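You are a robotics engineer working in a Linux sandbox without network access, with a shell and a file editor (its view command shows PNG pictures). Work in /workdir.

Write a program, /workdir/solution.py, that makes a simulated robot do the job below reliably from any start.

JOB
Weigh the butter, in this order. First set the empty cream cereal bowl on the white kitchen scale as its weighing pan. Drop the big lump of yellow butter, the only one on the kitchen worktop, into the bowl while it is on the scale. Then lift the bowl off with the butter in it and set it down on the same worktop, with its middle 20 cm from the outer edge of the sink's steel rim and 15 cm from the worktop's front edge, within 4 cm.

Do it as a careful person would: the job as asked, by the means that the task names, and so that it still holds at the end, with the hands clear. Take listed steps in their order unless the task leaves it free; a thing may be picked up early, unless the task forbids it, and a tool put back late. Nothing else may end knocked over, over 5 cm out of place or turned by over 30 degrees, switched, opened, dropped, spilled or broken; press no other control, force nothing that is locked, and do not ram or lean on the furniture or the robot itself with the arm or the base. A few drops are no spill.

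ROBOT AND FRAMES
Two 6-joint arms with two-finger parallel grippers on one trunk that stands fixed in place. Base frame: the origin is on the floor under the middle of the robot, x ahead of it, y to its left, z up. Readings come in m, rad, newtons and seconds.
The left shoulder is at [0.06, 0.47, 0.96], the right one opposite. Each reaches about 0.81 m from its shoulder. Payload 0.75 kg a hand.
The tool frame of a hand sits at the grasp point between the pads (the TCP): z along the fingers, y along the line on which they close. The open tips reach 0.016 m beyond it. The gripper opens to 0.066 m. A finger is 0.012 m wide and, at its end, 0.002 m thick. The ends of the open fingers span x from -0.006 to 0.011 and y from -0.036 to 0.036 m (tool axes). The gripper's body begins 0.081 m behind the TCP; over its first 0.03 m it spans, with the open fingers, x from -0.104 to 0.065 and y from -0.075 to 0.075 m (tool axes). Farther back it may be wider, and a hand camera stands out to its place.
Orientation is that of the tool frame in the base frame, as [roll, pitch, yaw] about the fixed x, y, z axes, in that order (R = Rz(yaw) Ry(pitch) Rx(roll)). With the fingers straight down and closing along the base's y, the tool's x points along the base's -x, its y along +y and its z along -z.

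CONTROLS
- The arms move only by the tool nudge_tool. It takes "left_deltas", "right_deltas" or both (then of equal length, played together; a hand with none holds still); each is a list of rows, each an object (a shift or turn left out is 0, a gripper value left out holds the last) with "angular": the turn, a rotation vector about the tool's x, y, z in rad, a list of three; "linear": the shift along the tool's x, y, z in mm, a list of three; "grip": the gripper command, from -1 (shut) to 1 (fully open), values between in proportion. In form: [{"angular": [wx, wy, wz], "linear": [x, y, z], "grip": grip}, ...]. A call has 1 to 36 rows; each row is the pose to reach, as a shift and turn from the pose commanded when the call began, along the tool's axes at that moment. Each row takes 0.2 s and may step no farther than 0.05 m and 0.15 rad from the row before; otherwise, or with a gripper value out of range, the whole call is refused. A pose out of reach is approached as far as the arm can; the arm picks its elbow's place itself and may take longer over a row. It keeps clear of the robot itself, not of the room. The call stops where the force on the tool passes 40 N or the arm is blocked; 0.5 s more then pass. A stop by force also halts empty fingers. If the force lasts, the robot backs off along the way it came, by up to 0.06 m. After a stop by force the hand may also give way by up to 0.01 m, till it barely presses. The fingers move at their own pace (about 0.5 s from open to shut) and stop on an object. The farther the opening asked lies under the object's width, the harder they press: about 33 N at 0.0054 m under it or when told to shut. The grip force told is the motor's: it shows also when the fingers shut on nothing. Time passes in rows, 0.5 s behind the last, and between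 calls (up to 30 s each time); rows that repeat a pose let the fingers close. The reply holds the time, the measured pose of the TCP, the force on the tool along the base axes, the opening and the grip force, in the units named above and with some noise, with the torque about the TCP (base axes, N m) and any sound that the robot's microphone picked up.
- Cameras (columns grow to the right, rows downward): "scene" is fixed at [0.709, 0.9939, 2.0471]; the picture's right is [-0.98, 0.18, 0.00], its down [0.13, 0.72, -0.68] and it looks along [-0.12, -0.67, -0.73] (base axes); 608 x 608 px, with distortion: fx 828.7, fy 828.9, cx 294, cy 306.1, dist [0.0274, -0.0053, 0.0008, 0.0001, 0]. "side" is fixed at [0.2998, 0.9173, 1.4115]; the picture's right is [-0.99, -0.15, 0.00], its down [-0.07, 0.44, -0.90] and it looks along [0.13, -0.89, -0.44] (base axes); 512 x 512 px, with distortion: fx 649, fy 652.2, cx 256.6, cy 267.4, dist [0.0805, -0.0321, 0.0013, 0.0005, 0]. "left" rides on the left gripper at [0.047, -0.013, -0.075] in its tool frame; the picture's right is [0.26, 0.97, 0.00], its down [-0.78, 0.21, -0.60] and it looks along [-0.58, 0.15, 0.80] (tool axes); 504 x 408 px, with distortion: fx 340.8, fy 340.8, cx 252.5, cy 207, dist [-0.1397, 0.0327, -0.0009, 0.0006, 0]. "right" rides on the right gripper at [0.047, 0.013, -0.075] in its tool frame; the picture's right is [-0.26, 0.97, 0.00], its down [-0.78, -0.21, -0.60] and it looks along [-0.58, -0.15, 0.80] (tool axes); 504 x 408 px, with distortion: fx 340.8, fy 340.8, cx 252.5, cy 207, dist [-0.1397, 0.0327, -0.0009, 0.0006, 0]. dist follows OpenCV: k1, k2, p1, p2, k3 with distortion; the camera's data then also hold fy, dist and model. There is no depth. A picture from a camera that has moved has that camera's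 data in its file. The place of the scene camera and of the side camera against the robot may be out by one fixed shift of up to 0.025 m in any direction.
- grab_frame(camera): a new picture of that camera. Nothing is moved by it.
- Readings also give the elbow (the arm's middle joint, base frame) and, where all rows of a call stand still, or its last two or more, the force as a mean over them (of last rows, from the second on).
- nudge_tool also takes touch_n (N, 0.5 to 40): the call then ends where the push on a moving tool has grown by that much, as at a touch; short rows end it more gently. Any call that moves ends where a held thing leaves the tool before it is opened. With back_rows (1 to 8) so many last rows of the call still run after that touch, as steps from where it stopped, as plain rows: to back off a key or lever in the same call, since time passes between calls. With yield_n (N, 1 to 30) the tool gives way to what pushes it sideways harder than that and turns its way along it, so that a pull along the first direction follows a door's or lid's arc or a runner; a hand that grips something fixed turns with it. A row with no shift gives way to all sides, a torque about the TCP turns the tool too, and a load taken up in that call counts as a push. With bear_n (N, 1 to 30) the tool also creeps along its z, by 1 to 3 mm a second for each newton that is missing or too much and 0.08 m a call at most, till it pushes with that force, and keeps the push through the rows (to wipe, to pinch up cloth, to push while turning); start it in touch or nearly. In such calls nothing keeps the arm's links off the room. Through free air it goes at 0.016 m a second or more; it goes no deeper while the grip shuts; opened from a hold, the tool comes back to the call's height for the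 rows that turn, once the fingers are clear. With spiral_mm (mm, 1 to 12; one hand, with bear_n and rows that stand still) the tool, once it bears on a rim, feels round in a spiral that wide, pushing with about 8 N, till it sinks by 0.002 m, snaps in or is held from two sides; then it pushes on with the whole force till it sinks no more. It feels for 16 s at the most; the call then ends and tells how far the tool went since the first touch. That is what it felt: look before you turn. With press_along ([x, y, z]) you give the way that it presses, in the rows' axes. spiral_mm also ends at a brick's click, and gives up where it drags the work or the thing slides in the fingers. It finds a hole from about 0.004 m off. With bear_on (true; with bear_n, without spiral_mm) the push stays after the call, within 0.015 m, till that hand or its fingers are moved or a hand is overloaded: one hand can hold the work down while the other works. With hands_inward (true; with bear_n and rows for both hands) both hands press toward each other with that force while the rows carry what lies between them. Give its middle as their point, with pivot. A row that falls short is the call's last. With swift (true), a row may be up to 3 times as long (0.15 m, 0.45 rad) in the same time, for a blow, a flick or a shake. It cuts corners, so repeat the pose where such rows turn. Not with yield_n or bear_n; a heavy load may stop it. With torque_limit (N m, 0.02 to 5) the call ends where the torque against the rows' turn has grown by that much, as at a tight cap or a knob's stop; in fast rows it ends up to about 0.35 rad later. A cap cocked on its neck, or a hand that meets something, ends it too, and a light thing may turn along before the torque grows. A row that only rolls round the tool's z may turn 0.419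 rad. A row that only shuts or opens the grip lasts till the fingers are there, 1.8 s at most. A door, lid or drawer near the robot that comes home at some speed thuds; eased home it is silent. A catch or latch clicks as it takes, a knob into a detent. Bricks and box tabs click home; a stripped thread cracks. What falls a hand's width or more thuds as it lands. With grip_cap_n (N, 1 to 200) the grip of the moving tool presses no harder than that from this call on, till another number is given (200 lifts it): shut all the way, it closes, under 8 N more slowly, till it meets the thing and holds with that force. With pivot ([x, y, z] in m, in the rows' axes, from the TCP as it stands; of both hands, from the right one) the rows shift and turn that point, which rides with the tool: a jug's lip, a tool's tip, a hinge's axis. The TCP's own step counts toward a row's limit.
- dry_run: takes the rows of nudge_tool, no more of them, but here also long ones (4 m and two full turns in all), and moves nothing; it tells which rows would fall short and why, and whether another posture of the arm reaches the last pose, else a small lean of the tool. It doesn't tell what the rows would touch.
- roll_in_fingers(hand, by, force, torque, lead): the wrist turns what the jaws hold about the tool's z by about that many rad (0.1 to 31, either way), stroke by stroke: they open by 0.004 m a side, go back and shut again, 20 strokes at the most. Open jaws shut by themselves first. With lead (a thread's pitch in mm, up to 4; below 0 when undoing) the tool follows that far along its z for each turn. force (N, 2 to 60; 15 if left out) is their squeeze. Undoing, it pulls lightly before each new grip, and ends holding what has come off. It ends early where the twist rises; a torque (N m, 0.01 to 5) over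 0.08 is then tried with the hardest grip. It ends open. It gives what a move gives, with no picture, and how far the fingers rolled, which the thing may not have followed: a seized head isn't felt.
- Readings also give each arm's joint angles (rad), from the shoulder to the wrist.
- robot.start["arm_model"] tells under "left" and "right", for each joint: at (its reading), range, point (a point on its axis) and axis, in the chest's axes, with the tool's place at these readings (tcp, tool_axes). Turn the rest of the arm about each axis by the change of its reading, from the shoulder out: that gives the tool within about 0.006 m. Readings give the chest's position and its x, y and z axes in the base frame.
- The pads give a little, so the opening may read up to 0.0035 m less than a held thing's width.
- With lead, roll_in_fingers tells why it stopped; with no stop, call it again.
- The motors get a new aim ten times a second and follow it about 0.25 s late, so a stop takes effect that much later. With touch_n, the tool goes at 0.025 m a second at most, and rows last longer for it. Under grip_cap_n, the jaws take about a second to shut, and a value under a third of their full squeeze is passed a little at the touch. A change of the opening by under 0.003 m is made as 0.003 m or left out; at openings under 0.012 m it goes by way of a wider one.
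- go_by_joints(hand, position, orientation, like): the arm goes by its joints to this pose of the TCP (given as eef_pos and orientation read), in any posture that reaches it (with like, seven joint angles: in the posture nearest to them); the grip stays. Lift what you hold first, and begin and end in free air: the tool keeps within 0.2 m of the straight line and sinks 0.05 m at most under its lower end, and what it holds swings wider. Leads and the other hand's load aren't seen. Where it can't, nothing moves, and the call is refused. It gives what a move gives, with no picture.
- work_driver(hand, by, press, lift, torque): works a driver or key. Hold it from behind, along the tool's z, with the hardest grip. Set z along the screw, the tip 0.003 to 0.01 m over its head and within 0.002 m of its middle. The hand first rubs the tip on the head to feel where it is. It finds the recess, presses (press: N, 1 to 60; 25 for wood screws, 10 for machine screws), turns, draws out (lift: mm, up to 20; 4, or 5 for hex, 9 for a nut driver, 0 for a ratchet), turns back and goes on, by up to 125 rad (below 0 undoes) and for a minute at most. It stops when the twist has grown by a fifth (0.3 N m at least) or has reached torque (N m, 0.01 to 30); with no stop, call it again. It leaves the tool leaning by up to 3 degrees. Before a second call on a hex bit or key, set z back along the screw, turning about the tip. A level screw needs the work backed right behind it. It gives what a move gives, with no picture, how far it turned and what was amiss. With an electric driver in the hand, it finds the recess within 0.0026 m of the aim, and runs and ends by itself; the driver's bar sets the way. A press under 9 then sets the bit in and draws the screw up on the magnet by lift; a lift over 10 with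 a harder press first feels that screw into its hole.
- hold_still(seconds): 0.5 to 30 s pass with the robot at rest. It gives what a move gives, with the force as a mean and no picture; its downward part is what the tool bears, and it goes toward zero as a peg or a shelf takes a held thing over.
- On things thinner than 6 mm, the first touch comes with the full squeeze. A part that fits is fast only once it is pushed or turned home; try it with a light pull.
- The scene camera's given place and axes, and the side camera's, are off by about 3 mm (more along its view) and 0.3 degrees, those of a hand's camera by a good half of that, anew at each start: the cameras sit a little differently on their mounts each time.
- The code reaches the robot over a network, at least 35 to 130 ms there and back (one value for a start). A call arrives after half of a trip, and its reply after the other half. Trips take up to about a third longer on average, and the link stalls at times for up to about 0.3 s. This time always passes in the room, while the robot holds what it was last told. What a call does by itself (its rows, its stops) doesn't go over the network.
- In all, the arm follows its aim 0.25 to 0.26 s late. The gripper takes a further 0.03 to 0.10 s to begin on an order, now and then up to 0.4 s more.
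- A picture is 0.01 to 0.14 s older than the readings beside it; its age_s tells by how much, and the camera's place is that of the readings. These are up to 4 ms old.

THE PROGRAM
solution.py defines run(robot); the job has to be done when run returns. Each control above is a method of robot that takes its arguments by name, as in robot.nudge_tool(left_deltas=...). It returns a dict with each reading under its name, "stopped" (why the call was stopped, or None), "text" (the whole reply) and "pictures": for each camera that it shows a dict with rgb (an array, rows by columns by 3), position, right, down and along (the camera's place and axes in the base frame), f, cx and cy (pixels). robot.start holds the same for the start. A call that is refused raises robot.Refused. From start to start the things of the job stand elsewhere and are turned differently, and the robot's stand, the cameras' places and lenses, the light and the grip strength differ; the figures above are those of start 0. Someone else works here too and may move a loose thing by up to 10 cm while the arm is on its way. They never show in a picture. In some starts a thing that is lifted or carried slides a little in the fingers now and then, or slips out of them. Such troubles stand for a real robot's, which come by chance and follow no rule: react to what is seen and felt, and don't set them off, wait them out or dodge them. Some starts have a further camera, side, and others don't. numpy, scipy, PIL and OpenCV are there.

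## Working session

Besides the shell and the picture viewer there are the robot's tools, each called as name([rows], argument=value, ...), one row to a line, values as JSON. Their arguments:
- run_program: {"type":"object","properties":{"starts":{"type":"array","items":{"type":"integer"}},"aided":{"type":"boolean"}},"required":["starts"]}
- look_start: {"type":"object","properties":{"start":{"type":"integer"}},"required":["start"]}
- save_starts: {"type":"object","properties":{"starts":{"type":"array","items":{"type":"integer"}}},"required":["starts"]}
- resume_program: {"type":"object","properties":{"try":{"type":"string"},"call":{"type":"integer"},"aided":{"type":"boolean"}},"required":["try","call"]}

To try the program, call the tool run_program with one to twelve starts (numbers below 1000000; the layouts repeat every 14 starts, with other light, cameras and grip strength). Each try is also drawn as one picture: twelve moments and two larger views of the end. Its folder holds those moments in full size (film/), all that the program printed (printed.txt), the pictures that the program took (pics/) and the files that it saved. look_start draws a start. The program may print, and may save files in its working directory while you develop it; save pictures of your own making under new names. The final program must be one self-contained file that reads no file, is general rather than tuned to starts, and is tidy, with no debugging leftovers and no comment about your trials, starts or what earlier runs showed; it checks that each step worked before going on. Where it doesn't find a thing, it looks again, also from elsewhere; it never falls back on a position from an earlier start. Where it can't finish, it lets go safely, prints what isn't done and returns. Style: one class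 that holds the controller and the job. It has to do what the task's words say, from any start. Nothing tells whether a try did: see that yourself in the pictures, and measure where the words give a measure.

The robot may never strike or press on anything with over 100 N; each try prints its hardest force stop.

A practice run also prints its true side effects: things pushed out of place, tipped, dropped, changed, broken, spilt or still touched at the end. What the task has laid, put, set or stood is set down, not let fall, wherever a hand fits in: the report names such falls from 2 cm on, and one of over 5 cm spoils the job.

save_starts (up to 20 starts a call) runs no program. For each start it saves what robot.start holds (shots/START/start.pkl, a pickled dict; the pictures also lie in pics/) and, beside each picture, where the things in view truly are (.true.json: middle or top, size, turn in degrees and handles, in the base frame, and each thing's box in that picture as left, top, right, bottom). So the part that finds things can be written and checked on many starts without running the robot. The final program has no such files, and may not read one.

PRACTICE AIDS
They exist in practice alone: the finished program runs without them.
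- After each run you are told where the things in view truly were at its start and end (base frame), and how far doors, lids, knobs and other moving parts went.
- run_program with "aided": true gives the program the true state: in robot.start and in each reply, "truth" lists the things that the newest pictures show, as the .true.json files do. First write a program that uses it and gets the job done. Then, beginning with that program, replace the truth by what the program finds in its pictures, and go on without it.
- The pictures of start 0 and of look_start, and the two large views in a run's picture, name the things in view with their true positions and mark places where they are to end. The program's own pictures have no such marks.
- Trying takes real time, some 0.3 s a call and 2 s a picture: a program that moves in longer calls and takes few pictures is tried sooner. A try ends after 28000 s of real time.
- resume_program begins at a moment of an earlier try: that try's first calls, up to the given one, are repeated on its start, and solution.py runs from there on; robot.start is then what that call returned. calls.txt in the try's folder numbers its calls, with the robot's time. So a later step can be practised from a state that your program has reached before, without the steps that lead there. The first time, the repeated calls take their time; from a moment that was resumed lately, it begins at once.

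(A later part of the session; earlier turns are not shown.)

```bash
cd /workdir && cat mk.sh && wc -l see.py job.py && cat job.py
```

```text
#!/bin/bash
cd /workdir
if [ "$1" = dbg ]; then cat see.py job.py dbg.py > solution.py; else cat see.py job.py > solution.py; fi
cat see.py job.py > full.py
python3 -c "import solution" && wc -l solution.py
  491 see.py
  418 job.py
  909 total


# ---------------------------------------------------------------- the robot and its job

class ButterWeigher:
    """Drives the arms and does the job. After each step it looks over the worktop and picks the next step
    by what it sees, so a step that fails (it raises RuntimeError) or misses is done again."""

    def __init__(self, robot):
        self.robot = robot
        self.state = dict(robot.start)
        chest = np.array(self.state["chest position"])
        self.shoulder = {hand: chest + self.state["arm_model"][hand]["point"][1] for hand in SIDES}
        self.aim = {hand: self.pose(hand) for hand in SIDES}
        self.sag = dict.fromkeys(SIDES, 0.0)  # how far each shoulder lies under its aim while it sinks
        self.fixed_cameras = [camera for camera in ("scene", "side") if camera in robot.start["pictures"]]
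        self.mends = {}  # for each viewpoint, the shift and turn that set its camera right
        self.lookout = 0
        self.scale = self.bowl = self.butter = self.goal = None
        self.load = None  # what a hand holds
        self.butter_carried = self.filled = False

    # ---- reach

    def pose(self, hand):
        return (np.array(self.state[hand + "_eef_pos"]),
                Rotation.from_euler("xyz", self.state[hand + "_orientation"]).as_matrix())

    def opening(self, hand):
        return self.state[hand + "_opening"]

    def heading(self, hand, point):
        return unit((point - self.shoulder[hand]) * LEVEL)

    def wrist(self, hand, position, frame):
        return position - HAND_LENGTH * frame[:, 2] - self.shoulder[hand]

    def slopes(self, hand, position, frame):
        """How steeply the upper arm and the forearm rise when the hand is at a pose."""
        wrist = self.wrist(hand, position, frame)
        stretch = np.linalg.norm(wrist)
        links = np.array([UPPER_ARM, FOREARM])
        corners = np.arccos(np.clip((stretch ** 2 + links ** 2 - links[::-1] ** 2) / (2 * stretch * links), -1, 1))
        return np.arcsin(wrist[2] / stretch) + corners * [1, -1]

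    def reachable(self, hand, position, frame, limit):
        wrist = self.wrist(hand, position, frame)
        slope = self.slopes(hand, position, frame)[1]
        forearm = np.cos(slope) * unit(wrist * LEVEL) + np.sin(slope) * UP
        return 0.22 < np.linalg.norm(wrist) < limit and 0.15 < np.arccos(forearm @ frame[:, 2]) < WRIST_BEND

    def least_lean(self, hand, position, limit, least=0.0):
        """How far from straight down the fingers have to lean outward to reach a point."""
        for lean in np.arange(least, 1.15, 0.02):
            frame = tool_frame(self.heading(hand, position), lean)
            if self.reachable(hand, position, frame, limit if lean < EASY_LEAN else FAR_STRETCH):
                return lean
        raise RuntimeError(f"a place is out of the {hand} arm's reach")

    def frame_at(self, hand, position, limit=EASY_STRETCH, roll=0.0):
        return tool_frame(self.heading(hand, position), self.least_lean(hand, position, limit), roll)

    # ---- moving

    def play(self, hand, rows, **options):
        """Send rows to a hand and note the readings; tells whether the rows ran to their end."""
        reply = self.robot.nudge_tool(**{hand + "_deltas": rows}, **options)
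        self.state.update(reply)
        if reply["stopped"] or "short" in reply["text"]:
            self.aim[hand] = self.pose(hand)
            return False
        return True

    def aim_for(self, hand, position, frame):
        """The aim that brings the soft arm to a pose. It leads the hand as far as it does now; where the
        shoulder has to turn back, it is swung on about the shoulder through the play that friction gives."""
        (here, here_frame), (aim, aim_frame) = self.pose(hand), self.aim[hand]
        slope = self.slopes(hand, here, here_frame)[0]
        lag, rise = self.slopes(hand, aim, aim_frame)[0] - slope, self.slopes(hand, position, frame)[0] - slope
        play = SHOULDER_PLAY * apart(here, self.shoulder[hand]) * (1.3 if self.load else 1)
        self.sag[hand] = np.clip(self.sag[hand], lag - play, lag)
        swing = self.sag[hand] + play * (rise > 0) - lag if abs(rise) > 0.008 else 0
        swing = turned(swing * np.cross(self.heading(hand, here), UP))
        aim = self.shoulder[hand] + swing @ (position + capped(aim - here, MOST_LEAD) - self.shoulder[hand])
        frame = swing @ frame @ turned(capped(turn_between(here_frame, aim_frame), MOST_TURN_LEAD))
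        wrist = self.wrist(hand, aim, frame)
        return aim - wrist + capped(wrist, FULL_STRETCH), frame

    def send(self, hand, position, frame):
        """Send a hand toward a pose in a straight line; tells whether the move was stopped."""
        (start, start_frame), (aim, aim_frame) = self.aim[hand], self.aim_for(hand, position, frame)
        shift, turn = start_frame.T @ (aim - start), turn_between(start_frame, aim_frame)
        pace = 0.015 if self.load else 0.035
        count = min(int(max(np.linalg.norm(shift) / pace, np.linalg.norm(turn) / (3.7 * pace))) + 1, 35)
        rows = [{"linear": (1000 * share * shift).tolist(), "angular": (share * turn).tolist()}
                for share in np.r_[np.linspace(0, 1, count + 1)[1:], 1]]
        if self.play(hand, rows):
            self.aim[hand] = aim, aim_frame
        return bool(self.state["stopped"])

    def move(self, hand, position, frame=None, within=0.015, stride=1.0):
        """Bring a hand to a pose, mending its course by the readings after each stride.

        In a stretched arm, friction alone can read as a force that stops it, so a stop there counts for less.
        """
        start, start_frame = self.pose(hand)
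        turn = np.zeros(3) if frame is None else turn_between(start_frame, frame)
        strides, stops = int(np.linalg.norm(position - start) / stride) + 1, 0
        for done in range(1, strides + 4):
            share = min(done / strides, 1)
            target = start + share * (position - start) + self.droop() * UP
            if self.send(hand, target, start_frame @ turned(share * turn)):
                stops += 1 if np.linalg.norm(self.wrist(hand, *self.pose(hand))) > STIFF_STRETCH else 2
            if self.load and self.opening(hand) < self.load.least_opening:
                raise RuntimeError(f"the {self.load.name} slipped in the fingers")
            if stops > 3:
                raise RuntimeError(f"the {hand} arm is blocked")
            miss = np.linalg.norm(target - self.pose(hand)[0])
            if share == 1 and miss < within:
                return
        if miss > within + 0.015:
            raise RuntimeError(f"the {hand} hand did not get to its place")

    def open_to(self, hand, opening):
        openings = np.linspace(self.opening(hand), opening, 4 if self.load else 2)[1:]
        self.play(hand, [{"grip": float(np.clip(2 * width / FULL_OPENING - 1, -1, 1))} for width in openings])

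    def take(self, hand, name, thing, squeeze, widths):
        """Shut the fingers on a thing and check by their opening that they have it."""
        self.play(hand, [{"grip": -1}] * 3, grip_cap_n=squeeze)
        if not widths[0] < self.opening(hand) < widths[1]:
            raise RuntimeError(f"the fingers did not get a good hold of the {name}")
        position, frame = self.pose(hand)
        self.load = SimpleNamespace(name=name, least_opening=widths[0], hang=position[2] - thing.level,
                                    offset=frame.T @ (thing.position - position))

    def droop(self):
        """How much lower than it should the load hangs: a bowl that tips in the fingers wedges them apart."""
        if self.load is None or self.load.name != "bowl":
            return 0.0
        return np.clip(3.5 * (self.opening(BOWL_HAND) - SNUG_OPENING), 0, 0.03)

    def lower(self, hand):
        """Lower the load in small steps until the surface under it holds the hand up."""
        position, frame = self.pose(hand)
        resting = self.level_at(position + frame @ self.load.offset) + self.load.hang
        heights = [position[2]]
        while heights[-1] > resting - 0.005 and len(heights) < 30 and self.opening(hand) > EMPTY_OPENING:
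            steps = 2 if heights[-1] < resting + 0.012 else 6
            if len(heights) > steps and heights[-1 - steps] - heights[-1] < 0.0015 * steps:
                return
            self.send(hand, at_height(position, heights[-1] - 0.006), frame)
            heights.append(self.pose(hand)[0][2])

    def back_off(self, hand):
        """Draw a hand back along its fingers till it is clear."""
        position, frame = self.pose(hand)
        if position[2] < CLEAR_Z:
            self.move(hand, position + frame[:, 2] * (CLEAR_Z - position[2]) / min(frame[2, 2], -0.6), stride=0.022)

    def let_go(self, hand, set_down=True):
        """Set down what the hand holds, open the fingers and get clear."""
        try:
            if set_down and self.load:
                self.lower(hand)
        finally:
            self.open_to(hand, np.clip(self.opening(hand) + 0.014, RELEASE_OPENING, FULL_OPENING))
            self.load = None
            self.back_off(hand)

    # ---- looking

    def look(self, camera):
        return make_view(self.robot.grab_frame(camera=camera)["pictures"][camera], camera not in SIDES)

    def level_at(self, point):
        """The height of the surface under a point."""
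        x, y, _ = np.abs((point - self.scale.position) @ self.scale.rotation)
        return WORKTOP_Z + SCALE_HEIGHT * (x < SCALE_LENGTH / 2 and y < SCALE_WIDTH / 2)

    def pan(self):
        """The bowl's place on the scale: the pan's middle, or a little short of it where that is far to reach."""
        middle = placed(self.scale, PAN_OFFSET * AHEAD + SCALE_HEIGHT * UP)
        short = np.clip(apart(middle, self.shoulder[BOWL_HAND]) - EASY_REACH, 0, MOST_SHORT)
        return middle - short * self.heading(BOWL_HAND, middle)

    def go_to_lookout(self, lookout, middle):
        """Hold both hands high, to either side of a point, with their cameras facing it."""
        self.lookout = lookout
        for hand in ("right", "left"):
            position = middle + LOOKOUTS[lookout] * [1, SIDES[hand], 1]
            heading = self.heading(hand, position)
            frame = self.frame_at(hand, position, roll=np.arctan2(heading[1], heading[0]) + SIDES[hand] * np.pi / 2)
            if np.linalg.norm(position - self.pose(hand)[0]) > 0.03:
                self.move(hand, position, frame, within=0.03)
            if self.opening(hand) < FULL_OPENING - 0.003:
                self.open_to(hand, FULL_OPENING)

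    def mended(self, camera, view):
        """A view set right by where the scale was first seen from there; None if it never was."""
        viewpoint = camera if view.fixed else (camera, self.lookout)
        if viewpoint not in self.mends:
            fit = find_scale(view, self.scale.position, 0.08)
            if fit is None:
                return None if view.fixed else view
            level_view, place = levelled(fit, yaw_of(self.scale.rotation))
            self.mends[viewpoint] = level_view.eye - view.eye + self.scale.position - place, view.axes.T @ level_view.axes
        shift, turn = self.mends[viewpoint]
        return changed(view, eye=view.eye + shift, axes=view.axes @ turn)

    def overviews(self, hands=tuple(SIDES)):
        """New views from the fixed cameras and from hands that are at their lookouts, the best camera first."""
        cameras = self.fixed_cameras[:1] + list(hands) + self.fixed_cameras[1:]
        return [view for view in (self.mended(camera, self.look(camera)) for camera in cameras) if view]

    def get_bearings(self):
        """Find the scale, bring the cameras to agree on its place, and measure out the bowl's last place."""
        fixed = [(camera, make_view(self.robot.start["pictures"][camera], True)) for camera in self.fixed_cameras]
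        fits = [find_scale(view) for _, view in fixed]
        for lookout in range(len(LOOKOUTS)):
            rough = agreed(fits)
            self.go_to_lookout(lookout, rough.position if rough else 0.55 * AHEAD + WORKTOP_Z * UP)
            from_hands = [(hand, self.look(hand)) for hand in SIDES]
            if self.scale is None:
                near = [fit for fit in (find_scale(view) for _, view in from_hands)
                        if fit and not (rough and apart(fit.position, rough.position) > 0.08)]
                first = rough or agreed(near)
                if first:
                    yaw = yaw_of(first.rotation)
                    place = np.mean([levelled(fit, yaw)[1] for fit in near or [first]], 0)
                    self.scale = SimpleNamespace(position=place, rotation=turned(yaw * UP))
            if self.scale:
                views = [self.mended(camera, view) for camera, view in from_hands[:1] + fixed + from_hands[1:]]
                self.goal = agreed(find_goal(view, self.scale) for view in views if view)
            if self.goal:
                return
            fixed = [(camera, self.look(camera)) for camera in self.fixed_cameras]
            fits += [find_scale(view) for _, view in fixed]
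        raise RuntimeError("the sink or the front edge was not found" if self.scale else "the scale was not found")

    def survey(self):
        """Note where the things are now, from one lookout after another until all are found."""
        views = []
        for lookout in range(len(LOOKOUTS)):
            self.go_to_lookout(lookout, self.scale.position)
            views += self.overviews()
            self.bowl = agreed(find_bowl(view, self.level_at) for view in views)
            if self.bowl is None:
                continue
            beside_bowl = [without(view, placed(self.bowl, BOWL_CLOUD)) for view in views]
            scales = [find_scale(view, self.scale.position, 0.14) for view in beside_bowl]
            if sum(apart(fit.position, self.scale.position) > 0.025 for fit in scales if fit) > len(views) / 2:
                self.scale = agreed(scales)
            self.butter = agreed(find_butter(view, self.level_at) for view in beside_bowl)
            self.filled = self.butter_carried and any(shows_butter_in(view, self.bowl) for view in views)
            if self.filled or self.butter:
                return
        raise RuntimeError(f"the {'butter' if self.bowl else 'bowl'} was not found")

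    def sight(self, hand, find, near):
        """Find a thing with a hand's camera. What it seems to lean is put down to the misread wrist, within bounds."""
        seen = find(self.look(hand), self.level_at, near, 0.14)
        if seen is None:
            return None
        tcp, misread = self.pose(hand)[0], capped(seen.lean, MOST_MISREAD)
        return changed(seen, position=tcp + turned(-misread) @ (seen.position - tcp), lean=seen.lean - misread)

    def approach(self, hand, name, thing, find, grasp, standoffs):
        """Close in on a thing, aiming anew by each picture of the hand's camera; gives where it was last seen."""
        stage = 0
        for _ in range(3 * len(standoffs)):
            self.move(hand, *grasp(thing, standoffs[stage]), within=0.006 if stage else 0.015)
            seen = self.sight(hand, find, thing.position)
            if seen is None:
                raise RuntimeError(f"the {name} was lost from the hand's view")
            shift, thing = apart(seen.position, thing.position), seen
            if shift > 0.03 and stage:
                self.back_off(hand)
                stage = 0
            elif shift < (0.012 if stage else 0.03):
                stage += 1
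            if stage == len(standoffs):
                self.move(hand, grasp(thing, 0)[0], within=0.004, stride=0.018)
                return thing
        raise RuntimeError(f"the hand could not line up with the {name}")

    # ---- the bowl

    def pinch(self, foot, held=False):
        """The pose that pinches the near wall of a bowl that stands on 'foot'.

        Far out, the fingers lean more than the wall does. A held bowl then tips, and rests on its foot's near edge.
        """
        heading = self.heading(BOWL_HAND, foot)
        edge = foot - BOWL_FOOT * heading
        arm = PINCH_HEIGHT * UP - (PINCH_RADIUS - BOWL_FOOT) * heading
        lean = self.least_lean(BOWL_HAND, edge + arm + BOWL_LIFT * UP, EASY_STRETCH, PINCH_LEAN)
        tip = turned(held * (lean - PINCH_LEAN) * np.cross(heading, UP))
        return edge + tip @ arm, tool_frame(heading, lean, np.pi / 2)

    def bowl_grasp(self, bowl, standoff):
        """A pose on the way to the pinch, along which the rim passes midway between the fingertips."""
        position, frame = self.pinch(bowl.position)
        position -= standoff * tool_frame(self.heading(BOWL_HAND, position), PINCH_WAY)[:, 2]
        return bowl.position + turned(bowl.lean) @ (position - bowl.position), turned(bowl.lean) @ frame

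    def move_bowl(self, place):
        """Take the bowl by its wall, carry it just clear of the scale and set it down on a place."""
        self.open_to(BOWL_HAND, PINCH_OPENING)
        try:
            bowl = self.approach(BOWL_HAND, "bowl", changed(self.bowl, lean=np.zeros(3)), find_bowl,
                                 self.bowl_grasp, BOWL_STANDOFFS)
            self.take(BOWL_HAND, "bowl", bowl, BOWL_SQUEEZE, BOWL_WIDTHS)
            misread = bowl.position - at_height(self.bowl.position, bowl.level)
            if apart(misread, 0) > 0.03:  # so much is no misreading: the bowl was moved
                misread = misread[2] * UP
            carry_z = max(bowl.level, place[2]) + misread[2] + BOWL_LIFT
            position, frame = self.pinch(place + misread, held=True)
            self.load.hang = position[2] - place[2]
            lifted = self.pinch(bowl.position, held=True)[0][2] + carry_z - bowl.position[2]
            self.move(BOWL_HAND, at_height(self.pose(BOWL_HAND)[0], lifted), within=0.006, stride=0.015)
            self.move(BOWL_HAND, position + (carry_z - place[2] - misread[2]) * UP, frame, within=0.006, stride=0.03)
        finally:
            self.let_go(BOWL_HAND)

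    # ---- the butter

    def is_free(self, position, frame):
        """Whether the gripper keeps clear of the worktop, the scale and the bowl."""
        return all(point[2] > 0.012 + (self.bowl.level + BOWL_HEIGHT if apart(point, self.bowl.position)
                                       < BOWL_RADIUS + 0.015 else self.level_at(point))
                   for point in position + GRIPPER_HULL @ frame.T)

    def butter_grasp(self, hand, butter, standoff):
        """The most upright pose that closes across the butter's narrow way, within reach and clear of things."""
        position = butter.position + (0.026 if butter.standing else 0.022) * UP
        lengthwise = yaw_of(butter.rotation) + butter.standing * np.pi / 2
        choices = []
        for flip, pitch, bank in itertools.product((0, np.pi), np.arange(-5, 6) * 0.15, np.arange(-3, 4) * 0.12):
            frame = tool_frame(turned((lengthwise + flip) * UP) @ AHEAD, pitch) @ turned(bank * AHEAD)
            roll = np.linalg.norm(turn_between(tool_frame(self.heading(hand, position)), frame))
            if roll < WRIST_ROLL and all(self.reachable(hand, position - back * frame[:, 2], frame, FAR_STRETCH)
                                         for back in (0, BUTTER_STANDOFFS[0])):
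                turn = np.linalg.norm(turn_between(self.aim[hand][1], frame))
                choices.append((abs(pitch) + 2 * abs(bank) + 0.2 * turn + 2 * (not self.is_free(position, frame)), frame))
        if not choices:
            raise RuntimeError("the butter is out of reach")
        frame = min(choices, key=lambda choice: choice[0])[1]
        return position - standoff * frame[:, 2], frame

    def drop_butter(self):
        """Take the butter with the hand on its side, bring it low to the bowl's side, then over and into the bowl."""
        hand, other = ("left", "right") if self.butter.position[1] > self.bowl.position[1] + 0.05 else ("right", "left")
        rim = self.bowl.position + BOWL_HEIGHT * UP
        inside = rim - 0.014 * self.heading(hand, rim) + 0.002 * UP
        above = inside + 0.058 * UP
        beside = rim - 0.04 * AHEAD + 0.16 * SIDES[hand] * LEFT
        frame = self.frame_at(hand, above, FAR_STRETCH)
        arrived = False
        try:
            butter = self.approach(hand, "butter", self.butter, find_butter,
                                   functools.partial(self.butter_grasp, hand), BUTTER_STANDOFFS)
            self.take(hand, "butter", butter, BUTTER_SQUEEZE, BUTTER_WIDTHS)
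            self.butter_carried = True
            self.load.least_opening = self.opening(hand) - 0.005  # the lump tapers, so the fingers close as it slides
            low = self.pose(hand)[0] + BUTTER_LIFT * UP
            self.move(hand, low, within=0.008)
            beside = at_height(beside, low[2])
            self.move(hand, beside, self.frame_at(hand, beside), stride=0.06)
            beside = at_height(beside, above[2])
            self.move(hand, beside, self.frame_at(hand, beside), within=0.01)
            self.load.least_opening = BUTTER_WIDTHS[0]  # so near the bowl, butter that slides is best carried on
            self.move(hand, above, frame, within=0.008, stride=0.06)
            bowls = [find_bowl(view, self.level_at, self.bowl.position, 0.14) for view in self.overviews([other])]
            if min((apart(bowl.position, rim) for bowl in bowls if bowl), default=0) > 0.025:
                self.move(hand, beside, self.frame_at(hand, beside))
                raise RuntimeError("the bowl was moved")
            self.move(hand, inside, self.frame_at(hand, inside, FAR_STRETCH), within=0.007, stride=0.025)
            arrived = True
        finally:
            self.let_go(hand, set_down=not arrived)

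    # ---- the job

    def steps_left(self):
        """What is still to be done by the last survey, in order, each as (words, action)."""
        steps = [("setting the bowl on the scale", lambda: self.move_bowl(self.pan())),
                 ("dropping the butter into the bowl", self.drop_butter),
                 ("setting the bowl down by the sink", lambda: self.move_bowl(self.goal.position))]
        if self.bowl is None:
            return steps[2 * self.filled:]
        if self.filled:
            return steps[2 + int(apart(self.bowl.position, self.goal.position) < GOAL_TOLERANCE):]
        return steps[int(apart(self.bowl.position, self.pan()) < PAN_TOLERANCE):]

    def run(self):
        trouble = "the tries are used up"
        try:
            self.get_bearings()
            self.survey()
            for _ in range(MOST_STEPS):
                words, action = self.steps_left()[0]
                try:
                    action()
                except (RuntimeError, self.robot.Refused) as failure:
                    print(f"Trouble in {words}: {failure}.")
                self.survey()
                if not self.steps_left():
                    miss = apart(self.bowl.position, self.goal.position)
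                    print(f"Done: the bowl with the butter stands {100 * miss:.1f} cm from its place.")
                    return
        except (RuntimeError, self.robot.Refused) as failure:
            trouble = failure
        print(f"Not done, as {trouble}: {', '.join(words for words, _ in self.steps_left())}.")


def run(robot):
    ButterWeigher(robot).run()
```

```bash
cd /workdir && cat see.py
```

```text
"""Weigh the butter: bowl onto the scale, butter into the bowl, bowl onto its place on the worktop.

Things are found by fitting their known outlines to the pictures. The fixed cameras give the first,
rough places. Each grasp is then guided by the hand's own camera, which shares the errors of the
arm's readings and so tells truly where a thing is against the fingers. Units are metres and radians.
"""
import functools
import itertools
from types import SimpleNamespace

import cv2
import numpy as np
from scipy.spatial.transform import Rotation

AHEAD, LEFT, UP = np.eye(3)
LEVEL = np.array([1.0, 1.0, 0.0])

# The place asked for the bowl, and how near it has to stand to its places.
FROM_SINK, FROM_FRONT = 0.20, 0.15
GOAL_TOLERANCE, PAN_TOLERANCE = 0.022, 0.022

# The things. Each model has its origin in the middle of its underside.
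WORKTOP_Z = 0.91
BOWL_RADIUS, BOWL_HEIGHT, BOWL_FOOT = 0.0745, 0.068, 0.034
BOWL_RING = (0.033, 0.012)  # radius and height of the groove round its floor
BOWL_WALL = ((0.036, 0.007), (0.050, 0.017), (0.060, 0.028), (0.067, 0.040), (0.0715, 0.052), (0.0745, 0.066))
SCALE_LENGTH, SCALE_WIDTH, SCALE_HEIGHT, SCALE_CORNER = 0.22, 0.17, 0.018, 0.018
PAN_OFFSET = 0.018  # from the scale's middle, away from its display
BUTTER_LAYERS = (  # height, half thickness, half width, sideways shift
    (0.000, 0.0170, 0.0250, 0.001), (0.012, 0.0185, 0.0270, 0.001), (0.024, 0.0183, 0.0260, 0.001),
    (0.036, 0.0164, 0.0235, 0.000), (0.046, 0.0134, 0.0205, -0.002), (0.053, 0.0085, 0.0155, -0.005),
    (0.057, 0.0050, 0.0095, -0.005))

# The pinch on the bowl's wall: its distance from the bowl's axis, its height, and the wall's slope there.
PINCH_RADIUS, PINCH_HEIGHT, PINCH_LEAN = 0.067, 0.045, np.radians(26)
PINCH_WAY = np.radians(21)  # the slant of the hand's way to it
EMPTY_OPENING, SNUG_OPENING, PINCH_OPENING, RELEASE_OPENING, FULL_OPENING = 0.003, 0.011, 0.046, 0.05, 0.066
BOWL_SQUEEZE, BUTTER_SQUEEZE = 200, 5  # newtons; butter dents easily
BOWL_WIDTHS, BUTTER_WIDTHS = (0.0068, 0.018), (0.018, 0.061)  # the openings that tell of a good hold
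BOWL_STANDOFFS, BUTTER_STANDOFFS = (0.12, 0.08, 0.05), (0.12, 0.085, 0.06, 0.03)
BOWL_LIFT, BUTTER_LIFT = 0.022, 0.035
MOST_STEPS = 14

# The arms. Lookouts are places for the left hand, from the scale's middle; the right hand mirrors them.
SIDES = {"left": 1, "right": -1}
BOWL_HAND = "left"
UPPER_ARM, FOREARM, HAND_LENGTH = 0.306, 0.3, 0.2
STIFF_STRETCH, EASY_STRETCH, FAR_STRETCH, FULL_STRETCH = 0.55, 0.565, 0.58, 0.602  # from shoulder to wrist
EASY_LEAN, EASY_REACH, MOST_SHORT = 0.76, 0.70, 0.018
WRIST_BEND, WRIST_ROLL = 2.1, 2.3
CLEAR_Z = WORKTOP_Z + 0.145  # above this, the fingers pass over everything
SHOULDER_PLAY = 0.055  # radians for each metre of reach
MOST_LEAD, MOST_TURN_LEAD, MOST_MISREAD = 0.06, 0.12, 0.1
LOOKOUTS = np.array([(-0.10, 0.41, 0.25), (-0.13, 0.24, 0.25), (-0.19, 0.48, 0.28)])
GRIPPER_HULL = np.array([(x, y, -0.081) for x in (-0.104, -0.05, 0, 0.065) for y in (-0.075, 0, 0.075)]
                        + [(0, side * y, z) for side in (-1, 1) for y, z in ((0.05, -0.025), (0.07, -0.055))]
                        + [(0.05, 0, -0.065)])

# The part of the room that is searched, as a plan with square cells.
CELL = 0.003
PLAN = np.stack(np.meshgrid(np.arange(0.15, 1.05, CELL), np.arange(-0.75, 0.75, CELL), [0], indexing="ij"), -1)[:, :, 0]

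# Weights on the colour planes, which are log green, log green/red and log blue/green.
ANY_COLOUR = np.array([1.0, 2.5, 2.0], np.float32)
PALE = np.array([0.7, 1.0, 1.0], np.float32)
YELLOW = np.array([0.0, 1.0, -0.8], np.float32)


# ---------------------------------------------------------------- geometry

def unit(vectors):
    return vectors / np.maximum(np.linalg.norm(vectors, axis=-1, keepdims=True), 1e-12)


def capped(vector, length):
    return unit(vector) * min(np.linalg.norm(vector), length)


def apart(a, b):
    """The distance between two points as seen from above."""
    return np.linalg.norm((a - b) * LEVEL, axis=-1)


def at_height(point, z):
    return point * LEVEL + z * UP


def turned(rotation_vector):
    return Rotation.from_rotvec(rotation_vector).as_matrix()


def turn_between(frame, other):
    """The rotation vector, in a frame's own axes, that turns it into another."""
    return Rotation.from_matrix(frame.T @ other).as_rotvec()


def yaw_of(rotation):
    return np.arctan2(rotation[1, 0], rotation[0, 0])


def tool_frame(heading, lean=0.0, roll=0.0):
    """The tool's axes with the fingers leaning from straight down toward a level heading, then rolled."""
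    z = np.sin(lean) * heading - np.cos(lean) * UP
    x = -np.cos(lean) * heading - np.sin(lean) * UP
    return np.c_[x, np.cross(z, x), z] @ turned(roll * UP)


def circle(radius, z, count=72):
    angle = np.linspace(0, 2 * np.pi, count, endpoint=False)
    return np.c_[radius * np.cos(angle), radius * np.sin(angle), np.full(count, z)]


def resample(loop, count):
    loop = np.vstack([loop, loop[:1]])
    way = np.r_[0, np.cumsum(np.linalg.norm(np.diff(loop, axis=0), axis=1))]
    stations = np.linspace(0, way[-1], count, endpoint=False)
    return np.stack([np.interp(stations, way, axis) for axis in loop.T], -1)


def silhouette(cloud, eye, count):
    """The outline of a convex cloud of points as seen from the eye."""
    ahead = unit(cloud.mean(0) - eye)
    side = unit(np.cross(ahead, np.eye(3)[np.abs(ahead).argmin()]))
    rays = cloud - eye
    flat = rays @ np.c_[side, np.cross(ahead, side)] / np.maximum(rays @ ahead, 1e-3)[:, None]
    return resample(cloud[cv2.convexHull(flat.astype(np.float32), returnPoints=False)[:, 0]], count)


# ---------------------------------------------------------------- models of the things

def scale_outline():
    arcs = circle(SCALE_CORNER, SCALE_HEIGHT - 0.001, 32) @ turned(np.pi / 32 * UP)
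    return resample(arcs + np.sign(arcs) * [SCALE_LENGTH / 2 - SCALE_CORNER, SCALE_WIDTH / 2 - SCALE_CORNER, 0], 120)


def butter_cloud():
    ring = circle(1, 0, 28)
    ring = np.sign(ring) * np.abs(ring) ** 0.8
    return np.vstack([ring * [thick, wide, 0] + [shift, 0, z] for z, thick, wide, shift in BUTTER_LAYERS])


BOWL_CLOUD = np.vstack([circle(radius, z, 48) for radius, z in BOWL_WALL])
BOWL_RIM = circle(BOWL_RADIUS, BOWL_HEIGHT - 0.0015)
SCALE_OUTLINE = scale_outline()
BUTTER_CLOUD = butter_cloud()


def bowl_contours(eye):
    """The bowl's lines as seen from the eye, each as (closed loop, which of its points show, look).

    From close by, the near side of the rim shows as a light ridge between the inner and the outer wall.
    """
    wall = silhouette(BOWL_CLOUD, eye, 72)
    ring = circle(*BOWL_RING, 36)
    at_rim = ring + (eye - ring) * (BOWL_HEIGHT - BOWL_RING[1]) / max(eye[2] - BOWL_RING[1], 1e-3)
    near_side = (((eye - BOWL_RIM) * (unit(BOWL_RIM * LEVEL) - 0.25 * UP)).sum(1) > 0) & (np.linalg.norm(eye) < 0.3)
    return [(BOWL_RIM, ~near_side, "edge"),
            (BOWL_RIM * [0.97, 0.97, 1.015], near_side, "ridge"),
            (wall, wall[:, 2] < BOWL_HEIGHT - 0.012, "edge"),
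            (ring, apart(at_rim, 0) < BOWL_RADIUS - 0.008, "groove")]


def scale_contours(eye):
    return [(SCALE_OUTLINE, np.ones(len(SCALE_OUTLINE), bool), "pale")]


def butter_contours(cloud):
    return lambda eye: [(silhouette(cloud, eye, 60), np.ones(60, bool), "yellow")]


# ---------------------------------------------------------------- pictures

def make_view(picture, fixed):
    """The camera model and colour planes of a picture; 'clear' is 0 where the dark robot is in the way."""
    rgb = cv2.GaussianBlur(picture["rgb"].astype(np.float32), (0, 0), 0.8)
    red, green, blue = np.moveaxis(np.log(rgb + 8), -1, 0)
    lit = np.percentile(red, 85)
    robot = (red < lit - 1.15) | ((red < lit - 0.45) & (blue - red > -0.12))
    robot = cv2.morphologyEx(robot.astype(np.uint8), cv2.MORPH_OPEN, np.ones((9, 9), np.uint8))
    planes = np.dstack([green, green - red, blue - green])
    return SimpleNamespace(
        fixed=fixed,
        eye=np.array(picture["position"], float),
        axes=np.array([picture["right"], picture["down"], picture["along"]], float),
        focal=np.array([picture["f"], picture.get("fy", picture["f"])], float),
        centre=np.array([picture["cx"], picture["cy"]], float),
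        dist=np.array(picture.get("dist", np.zeros(5)), float),
        planes=planes,
        usual_yellow=np.median((planes @ YELLOW)[red >= lit - 0.6]),
        clear=1 - cv2.dilate(robot, np.ones((7, 7), np.uint8)).astype(np.float32))


def project(view, points):
    """The pixels of points of the base frame; what is far out of view lands far off the picture."""
    local = (points - view.eye) @ view.axes.T
    x, y = np.moveaxis(local[..., :2] / np.maximum(local[..., 2:], 1e-3), -1, 0)
    k1, k2, p1, p2, k3 = view.dist
    r2 = np.minimum(x * x + y * y, 1.6)
    gain = 1 + r2 * (k1 + r2 * (k2 + r2 * k3)) + 2 * np.clip(p1 * y + p2 * x, -0.01, 0.01)
    return np.stack([x * gain + p2 * r2, y * gain + p1 * r2], -1) * view.focal + view.centre


def sample(image, pixels, border=cv2.BORDER_REPLICATE):
    """An image's values at a list or a table of pixels."""
    table = np.clip(pixels, -9999, 9999).astype(np.float32).reshape(len(pixels), -1, 2)
    values = cv2.remap(image, table, None, cv2.INTER_LINEAR, borderMode=border)
    return values.reshape(pixels.shape[:-1] + image.shape[2:])


def is_clear(view, pixels):
    return sample(view.clear, pixels, cv2.BORDER_CONSTANT) > 0.99


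def changed(record, **fields):
    return SimpleNamespace(**{**vars(record), **fields})


def without(view, cloud):
    """The view with the part hidden by a convex thing left out."""
    hull = cv2.convexHull(np.clip(project(view, cloud), -9999, 9999).astype(np.int32))
    clear = cv2.polylines(cv2.fillConvexPoly(view.clear.copy(), hull, 0), [hull], True, 0, 5)
    return changed(view, clear=clear)


def levelled(fit, yaw=None):
    """The fit's view and place after the camera is turned so that the thing stands level, at a known yaw."""
    view = fit.view
    mend = turned(-fit.lean)
    if yaw is not None:
        mend = turned(((yaw - yaw_of(mend @ fit.rotation) + np.pi / 2) % np.pi - np.pi / 2) * UP) @ mend
    place = view.eye + mend @ (fit.position - view.eye)
    sunk = (place[2] - fit.level) * UP
    return changed(view, eye=view.eye - sunk, axes=view.axes @ mend.T), place - sunk


def plan_view(view, z):
    """The picture redrawn from above for things at the height z: colour planes, and where they are known."""
    pixels = project(view, PLAN + z * UP)
    blur = CELL / 3 * view.focal[0] / max(view.eye[2] - z, 0.1)
    return sample(cv2.GaussianBlur(view.planes, (0, 0), blur), pixels), is_clear(view, pixels).astype(np.float32)


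def peaks(score, count, spacing, near, within):
    """The best cells of a plan that lie within a distance of 'near' (anywhere, if that is None)."""
    score = score.copy() if near is None else score * (apart(PLAN, near) < within)
    cells = []
    while len(cells) < count and score.max() > 0:
        cells.append(np.unravel_index(score.argmax(), score.shape))
        score[apart(PLAN, PLAN[cells[-1]]) < spacing] = 0
    return cells


def outline_matches(view, z, outlines):
    """For each level outline, how well the edges in the plan follow it round every cell."""
    planes, known = plan_view(view, z)
    dx, dy = np.gradient(planes * ANY_COLOUR, axis=(0, 1))
    weight = cv2.erode(known, np.ones((3, 3), np.uint8)) / ((dx * dx + dy * dy).sum(-1) + 0.05 ** 2)
    fields = [cv2.GaussianBlur(field.sum(-1) * weight, (0, 0), 0.7 if view.fixed else 1.3)
              for field in (dx * dx - dy * dy, 2 * dx * dy)]
    scores = np.zeros(known.shape + (len(outlines),))
    for index, outline in enumerate(outlines):
        along = np.roll(outline, -1, 0) - np.roll(outline, 1, 0)
        twice_normal = 2 * np.arctan2(-along[:, 0], along[:, 1])
        cells = np.round(outline[:, :2] / CELL).astype(int)
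        half = np.abs(cells).max()
        for field, part in zip(fields, (np.cos(twice_normal), np.sin(twice_normal))):
            kernel = np.zeros((2 * half + 1, 2 * half + 1), np.float32)
            np.add.at(kernel, tuple((cells + half).T), part / len(outline))
            scores[..., index] += cv2.filter2D(field, -1, kernel, borderType=cv2.BORDER_CONSTANT)
    return scores


def edge_strength(view, profiles, look):
    """How much each place of colour profiles, taken outward across a contour, has that contour's look."""
    def drop(values):
        return np.roll(values, 2, 1) - np.roll(values, -2, 1)

    light = profiles[..., 0]
    if look == "ridge":
        return 3 * cv2.blur(light - np.maximum(np.roll(light, 7, 1), np.roll(light, -7, 1)), (3, 1))
    if look == "groove":
        return 6 * (np.minimum(np.roll(light, 3, 1), np.roll(light, -3, 1)) - light)
    if look == "yellow":
        return 2.5 * drop(np.clip(profiles @ YELLOW - view.usual_yellow, -0.02, 0.3))
    if look == "pale":
        return drop(profiles @ PALE)
    step = drop(profiles)
    return np.linalg.norm(step * ANY_COLOUR, axis=-1) * np.where(step[..., 0] + 2 * step[..., 1] > -0.05, 1, 0.5)


def match_contour(view, points, look, window):
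    """Seek edges across a closed contour. Gives for each point whether it is in view, and a row of
    its normal, the edge's pixel, that pixel's spread, the window in pixels and the edge's worth."""
    pixels = project(view, points)
    normals = unit(np.roll(pixels, -1, 0) - np.roll(pixels, 1, 0))[:, ::-1] * [1, -1]
    normals *= np.sign(((pixels - pixels.mean(0)) * normals).sum())
    per_metre = view.focal[0] / np.maximum(np.linalg.norm(points - view.eye, axis=1), 0.04)[:, None]
    pace, width = np.maximum(0.0004 * per_metre, 0.7), np.maximum(window * per_metre, 1.2)
    half = int(1.5 * (width / pace).max()) + 9
    offsets = np.arange(-half, half + 1) * pace
    places = pixels[:, None] + offsets[..., None] * normals[:, None]
    clear = is_clear(view, places)
    strength = edge_strength(view, sample(view.planes, places), look) * clear
    crest = (strength >= np.roll(strength, 1, 1)) & (strength >= np.roll(strength, -1, 1))
    worth = np.tanh(strength / 0.25) * np.exp(-0.5 * (offsets / width) ** 2) * crest
    worth[:, :8] = worth[:, -8:] = 0
    best = np.arange(len(points)), worth.argmax(1)
    return clear[:, half], np.c_[normals, places[best], np.maximum(0.0012 * per_metre, 0.7), width, worth[best]]


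def fit_model(view, contours, position, yaw, level, reach=0.01, lean=np.zeros(3), give=1.0):
    """Pull a model's contours onto the picture's edges, from a first pose that is within 'reach'.

    The thing stands on a surface at the height 'level', the less surely the greater 'give' is. A hand
    camera is read some degrees wrong, so the thing may seem to lean. In the result, 'shown' is the
    share of the contours that is in view and 'support' tells how well that share lies on edges.
    """
    tilt, slack = (0.002, 0.001) if view.fixed else (0.07 * give, 0.012 * give)
    state = np.r_[position, lean[:2], yaw]

    def pose(s):
        return s[:3], turned([s[3], s[4], 0]) @ turned(s[5] * UP)

    def misfit(s):
        origin, rotation = pose(s)
        across = ((project(view, origin + points @ rotation.T) - targets) * normals).sum(1)
        height = rotation[:, 2] @ (view.eye - origin) - (view.eye[2] - level)
        return np.r_[across / spread, s[3:5] / tilt, height / slack, (s - state) / [0.03, 0.03, 0.03, 0.3, 0.3, 0.5]]

    for window in np.r_[np.geomspace(reach, 0.002, 7), 0.002, 0.0015]:
        origin, rotation = pose(state)
        rows, total = [], 0
        for loop, shows, look in contours((view.eye - origin) @ rotation):
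            in_view, matches = match_contour(view, origin + loop @ rotation.T, look, window)
            rows.append(np.c_[loop, matches][shows & in_view])
            total += shows.sum()
        rows = np.vstack(rows)
        if len(rows) < 10:
            return None
        points, normals, targets, (spread, width, worth) = rows[:, :3], rows[:, 3:5], rows[:, 5:7], rows[:, 7:].T
        trial = state.copy()
        for _ in range(3):
            residual = misfit(trial)
            slope = np.stack([misfit(trial + step) - residual for step in np.eye(6) * 1e-5], -1) / 1e-5
            weight = np.ones(len(residual))
            weight[:len(rows)] = 0.3 * worth / (1 + (2 * residual[:len(rows)] * spread / width) ** 2)
            trial -= np.linalg.solve(slope.T @ (slope * weight[:, None]), slope.T @ (weight * residual))
        state = trial
    origin, rotation = pose(state)
    return SimpleNamespace(view=view, position=origin, rotation=rotation, lean=np.r_[state[3:5], 0], level=level,
                           support=worth.mean(), shown=len(rows) / total)


def placed(fit, points):
    return fit.position + points @ fit.rotation.T


def colours(fit, points):
    """The colours at those points of a fitted model that are in view."""
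    pixels = project(fit.view, placed(fit, points))
    return sample(fit.view.planes, pixels)[is_clear(fit.view, pixels)]


def contrast(fit, inner, outer):
    inside, outside = colours(fit, inner), colours(fit, outer)
    return np.median(inside, 0) - np.median(outside, 0) if min(len(inside), len(outside)) >= 5 else np.zeros(3)


def best_fit(fits, support, shown, looks_right):
    good = [fit for fit in fits if fit and fit.support > support and fit.shown > shown
            and abs(fit.position[2] - fit.level) < 0.06 and looks_right(fit)]
    return max(good, key=lambda fit: fit.support * fit.shown ** 0.3, default=None)


# ---------------------------------------------------------------- finding the things

def find_bowl(view, level_at, near=None, within=np.inf):
    """The bowl; level_at(point) is the height of the surface there."""
    def looks_right(fit):
        light, green, _ = contrast(fit, BOWL_RIM * [0.85, 0.85, 1], BOWL_RIM * [1.3, 1.3, 1])
        return light > -0.35 and green > -0.03 and np.median(colours(fit, BOWL_RIM) @ YELLOW) > view.usual_yellow - 0.12

    rim_z = (WORKTOP_Z if near is None else level_at(near)) + BOWL_HEIGHT
    sizes = [1.0] if view.fixed else [0.86, 0.93, 1.0, 1.07, 1.15]
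    scores = outline_matches(view, rim_z, [circle(BOWL_RADIUS * size, 0, 160) for size in sizes])
    guesses = [] if near is None else [near]
    for cell in peaks(scores.max(-1), 7, 0.012, near, within):
        rim = view.eye + (PLAN[cell] + rim_z * UP - view.eye) / sizes[scores[cell].argmax()]
        guesses.append(rim - BOWL_HEIGHT * UP)
    fits = [fit_model(view, bowl_contours, guess, 0, level_at(guess), 0.008) for guess in guesses]
    return best_fit(fits, 0.55, 0.35, looks_right)


def find_scale(view, near=None, within=np.inf):
    """The scale, with its x axis pointing away from the display."""
    def looks_right(fit):
        return contrast(fit, SCALE_OUTLINE * [0.9, 0.88, 1], SCALE_OUTLINE * [1.25, 1.3, 1]) @ PALE > 0.2

    yaws = np.radians(np.arange(0, 180, 6))
    outline = resample(SCALE_OUTLINE, 260)
    scores = outline_matches(view, WORKTOP_Z + SCALE_HEIGHT, [outline @ turned(-yaw * UP) for yaw in yaws])
    fit = best_fit([fit_model(view, scale_contours, PLAN[cell] + WORKTOP_Z * UP, yaws[scores[cell].argmax()],
                              WORKTOP_Z, 0.015) for cell in peaks(scores.max(-1), 6, 0.015, near, within)],
                   0.62, 0.45, looks_right)
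    if fit:
        end = np.array([(x, y, SCALE_HEIGHT) for x in np.linspace(0.076, 0.096, 5) for y in np.linspace(-0.06, 0.06, 25)])
        marks = [np.std(light[:, 0]) if len(light) else 0 for light in (colours(fit, end), colours(fit, end * [-1, 1, 1]))]
        if marks[0] > marks[1]:
            fit.rotation = fit.rotation @ turned(np.pi * UP)
    return fit


def yellow_spots(view, z, near=None, within=np.inf):
    """Places at the height z that are clearly yellower than their surroundings, over the butter's size."""
    planes, known = plan_view(view, z)
    yellow = np.maximum(planes @ YELLOW - view.usual_yellow, 0)
    radius = np.hypot(*np.mgrid[-20:21, -20:21]) * CELL
    means = []
    for part, least in ((radius < 0.016, 0.5), ((radius > 0.042) & (radius < 0.06), 0.15)):
        kernel = (part / part.sum()).astype(np.float32)
        share = cv2.filter2D(known, -1, kernel)
        means.append(np.where(share > least, cv2.filter2D(yellow * known, -1, kernel) / np.maximum(share, least), np.nan))
    score = np.nan_to_num(means[0] - means[1])
    return [PLAN[cell] + z * UP for cell in peaks(score * (score > 0.1), 2, 0.05, near, within)]


def find_butter(view, level_at, near=None, within=np.inf):
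    """The butter, 'standing' or else lying on a side; 'cloud' in the result is its shape as it rests."""
    def looks_right(fit):
        outline = silhouette(fit.cloud, (view.eye - fit.position) @ fit.rotation, 60)
        middle = outline.mean(0)
        return contrast(fit, middle + 0.6 * (outline - middle), middle + 1.4 * (outline - middle)) @ YELLOW > 0.1

    spots = yellow_spots(view, (WORKTOP_Z if near is None else level_at(near)) + 0.027, near, within)
    fits = []
    for tipped in (0, np.pi / 2, -np.pi / 2):
        cloud = BUTTER_CLOUD @ turned(tipped * LEFT)
        cloud -= at_height((cloud.min(0) + cloud.max(0)) / 2, cloud[:, 2].min())
        for spot, yaw in itertools.product(spots, np.radians(np.arange(0, 360, 40))):
            level = level_at(spot)
            fit = fit_model(view, butter_contours(cloud), at_height(spot, level), yaw, level, 0.012)
            if fit:
                fits.append(changed(fit, cloud=cloud, standing=not tipped, support=fit.support - 0.06 * bool(tipped)))
        if best_fit(fits, 0.72, 0.8, looks_right):
            break
    return best_fit(fits, 0.42, 0.55, looks_right)


def first_line(view, origin, outward, distances, span, darker):
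    """The first long straight edge on the worktop that is met going outward: (unit normal, offset) or None."""
    normals = [turned(angle * UP) @ outward for angle in np.radians(np.arange(-7, 7.1, 1))]
    distances, span = np.arange(*distances, 0.002), np.arange(*span, 0.003)
    strength = np.zeros((len(normals), len(distances)))
    for row, normal in zip(strength, normals):
        pixels = project(view, origin + distances[:, None, None] * normal + span[:, None] * np.cross(UP, normal))
        planes = sample(view.planes, pixels) * ANY_COLOUR
        in_picture = sample(np.ones_like(view.clear), pixels, cv2.BORDER_CONSTANT) > 0.99
        known = np.roll(is_clear(view, pixels), 5, 0) & np.roll(in_picture, -3, 0)
        step = cv2.blur(np.roll(planes, 2, 0) - np.roll(planes, -2, 0), (9, 1))
        size = step[..., 0] if darker else np.linalg.norm(step, axis=-1)
        for index in range(5, len(distances) - 3):
            if known[index].sum() >= 40:
                row[index] = np.percentile(size[index][known[index]], 35)
    met = np.flatnonzero(strength.max(0) > 0.16)
    if len(met) == 0:
        return None
    nearby = strength[:, met[0]:met[0] + 7]
    angle, index = np.unravel_index(nearby.argmax(), nearby.shape)
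    return normals[angle], normals[angle] @ origin + distances[met[0] + index]


def find_goal(view, scale):
    """The bowl's place, measured from the front edge and from the rim of the sink, left of the scale."""
    inside = at_height(scale.position - 0.05 * AHEAD + 0.2 * LEFT, WORKTOP_Z)
    front = first_line(view, inside, -AHEAD, (0.06, 0.3), (-0.2, 0.3), darker=True)
    sink = first_line(view, inside, LEFT, (0.08, 0.35), (-0.3, 0.06), darker=False)
    if front is None or sink is None:
        return None
    offsets = front[1] - FROM_FRONT, sink[1] - FROM_SINK, WORKTOP_Z
    return SimpleNamespace(position=np.linalg.solve([front[0], sink[0], UP], offsets))


def shows_butter_in(view, bowl):
    return bool(yellow_spots(view, bowl.level + 0.04, bowl.position, 0.04))


def agreed(findings):
    """The first finding that another one bears out, else the first there is, else None."""
    findings = [finding for finding in findings if finding]
    borne_out = [a for a, b in itertools.permutations(findings, 2) if apart(a.position, b.position) < 0.025]
    return next(iter(borne_out + findings), None)
```

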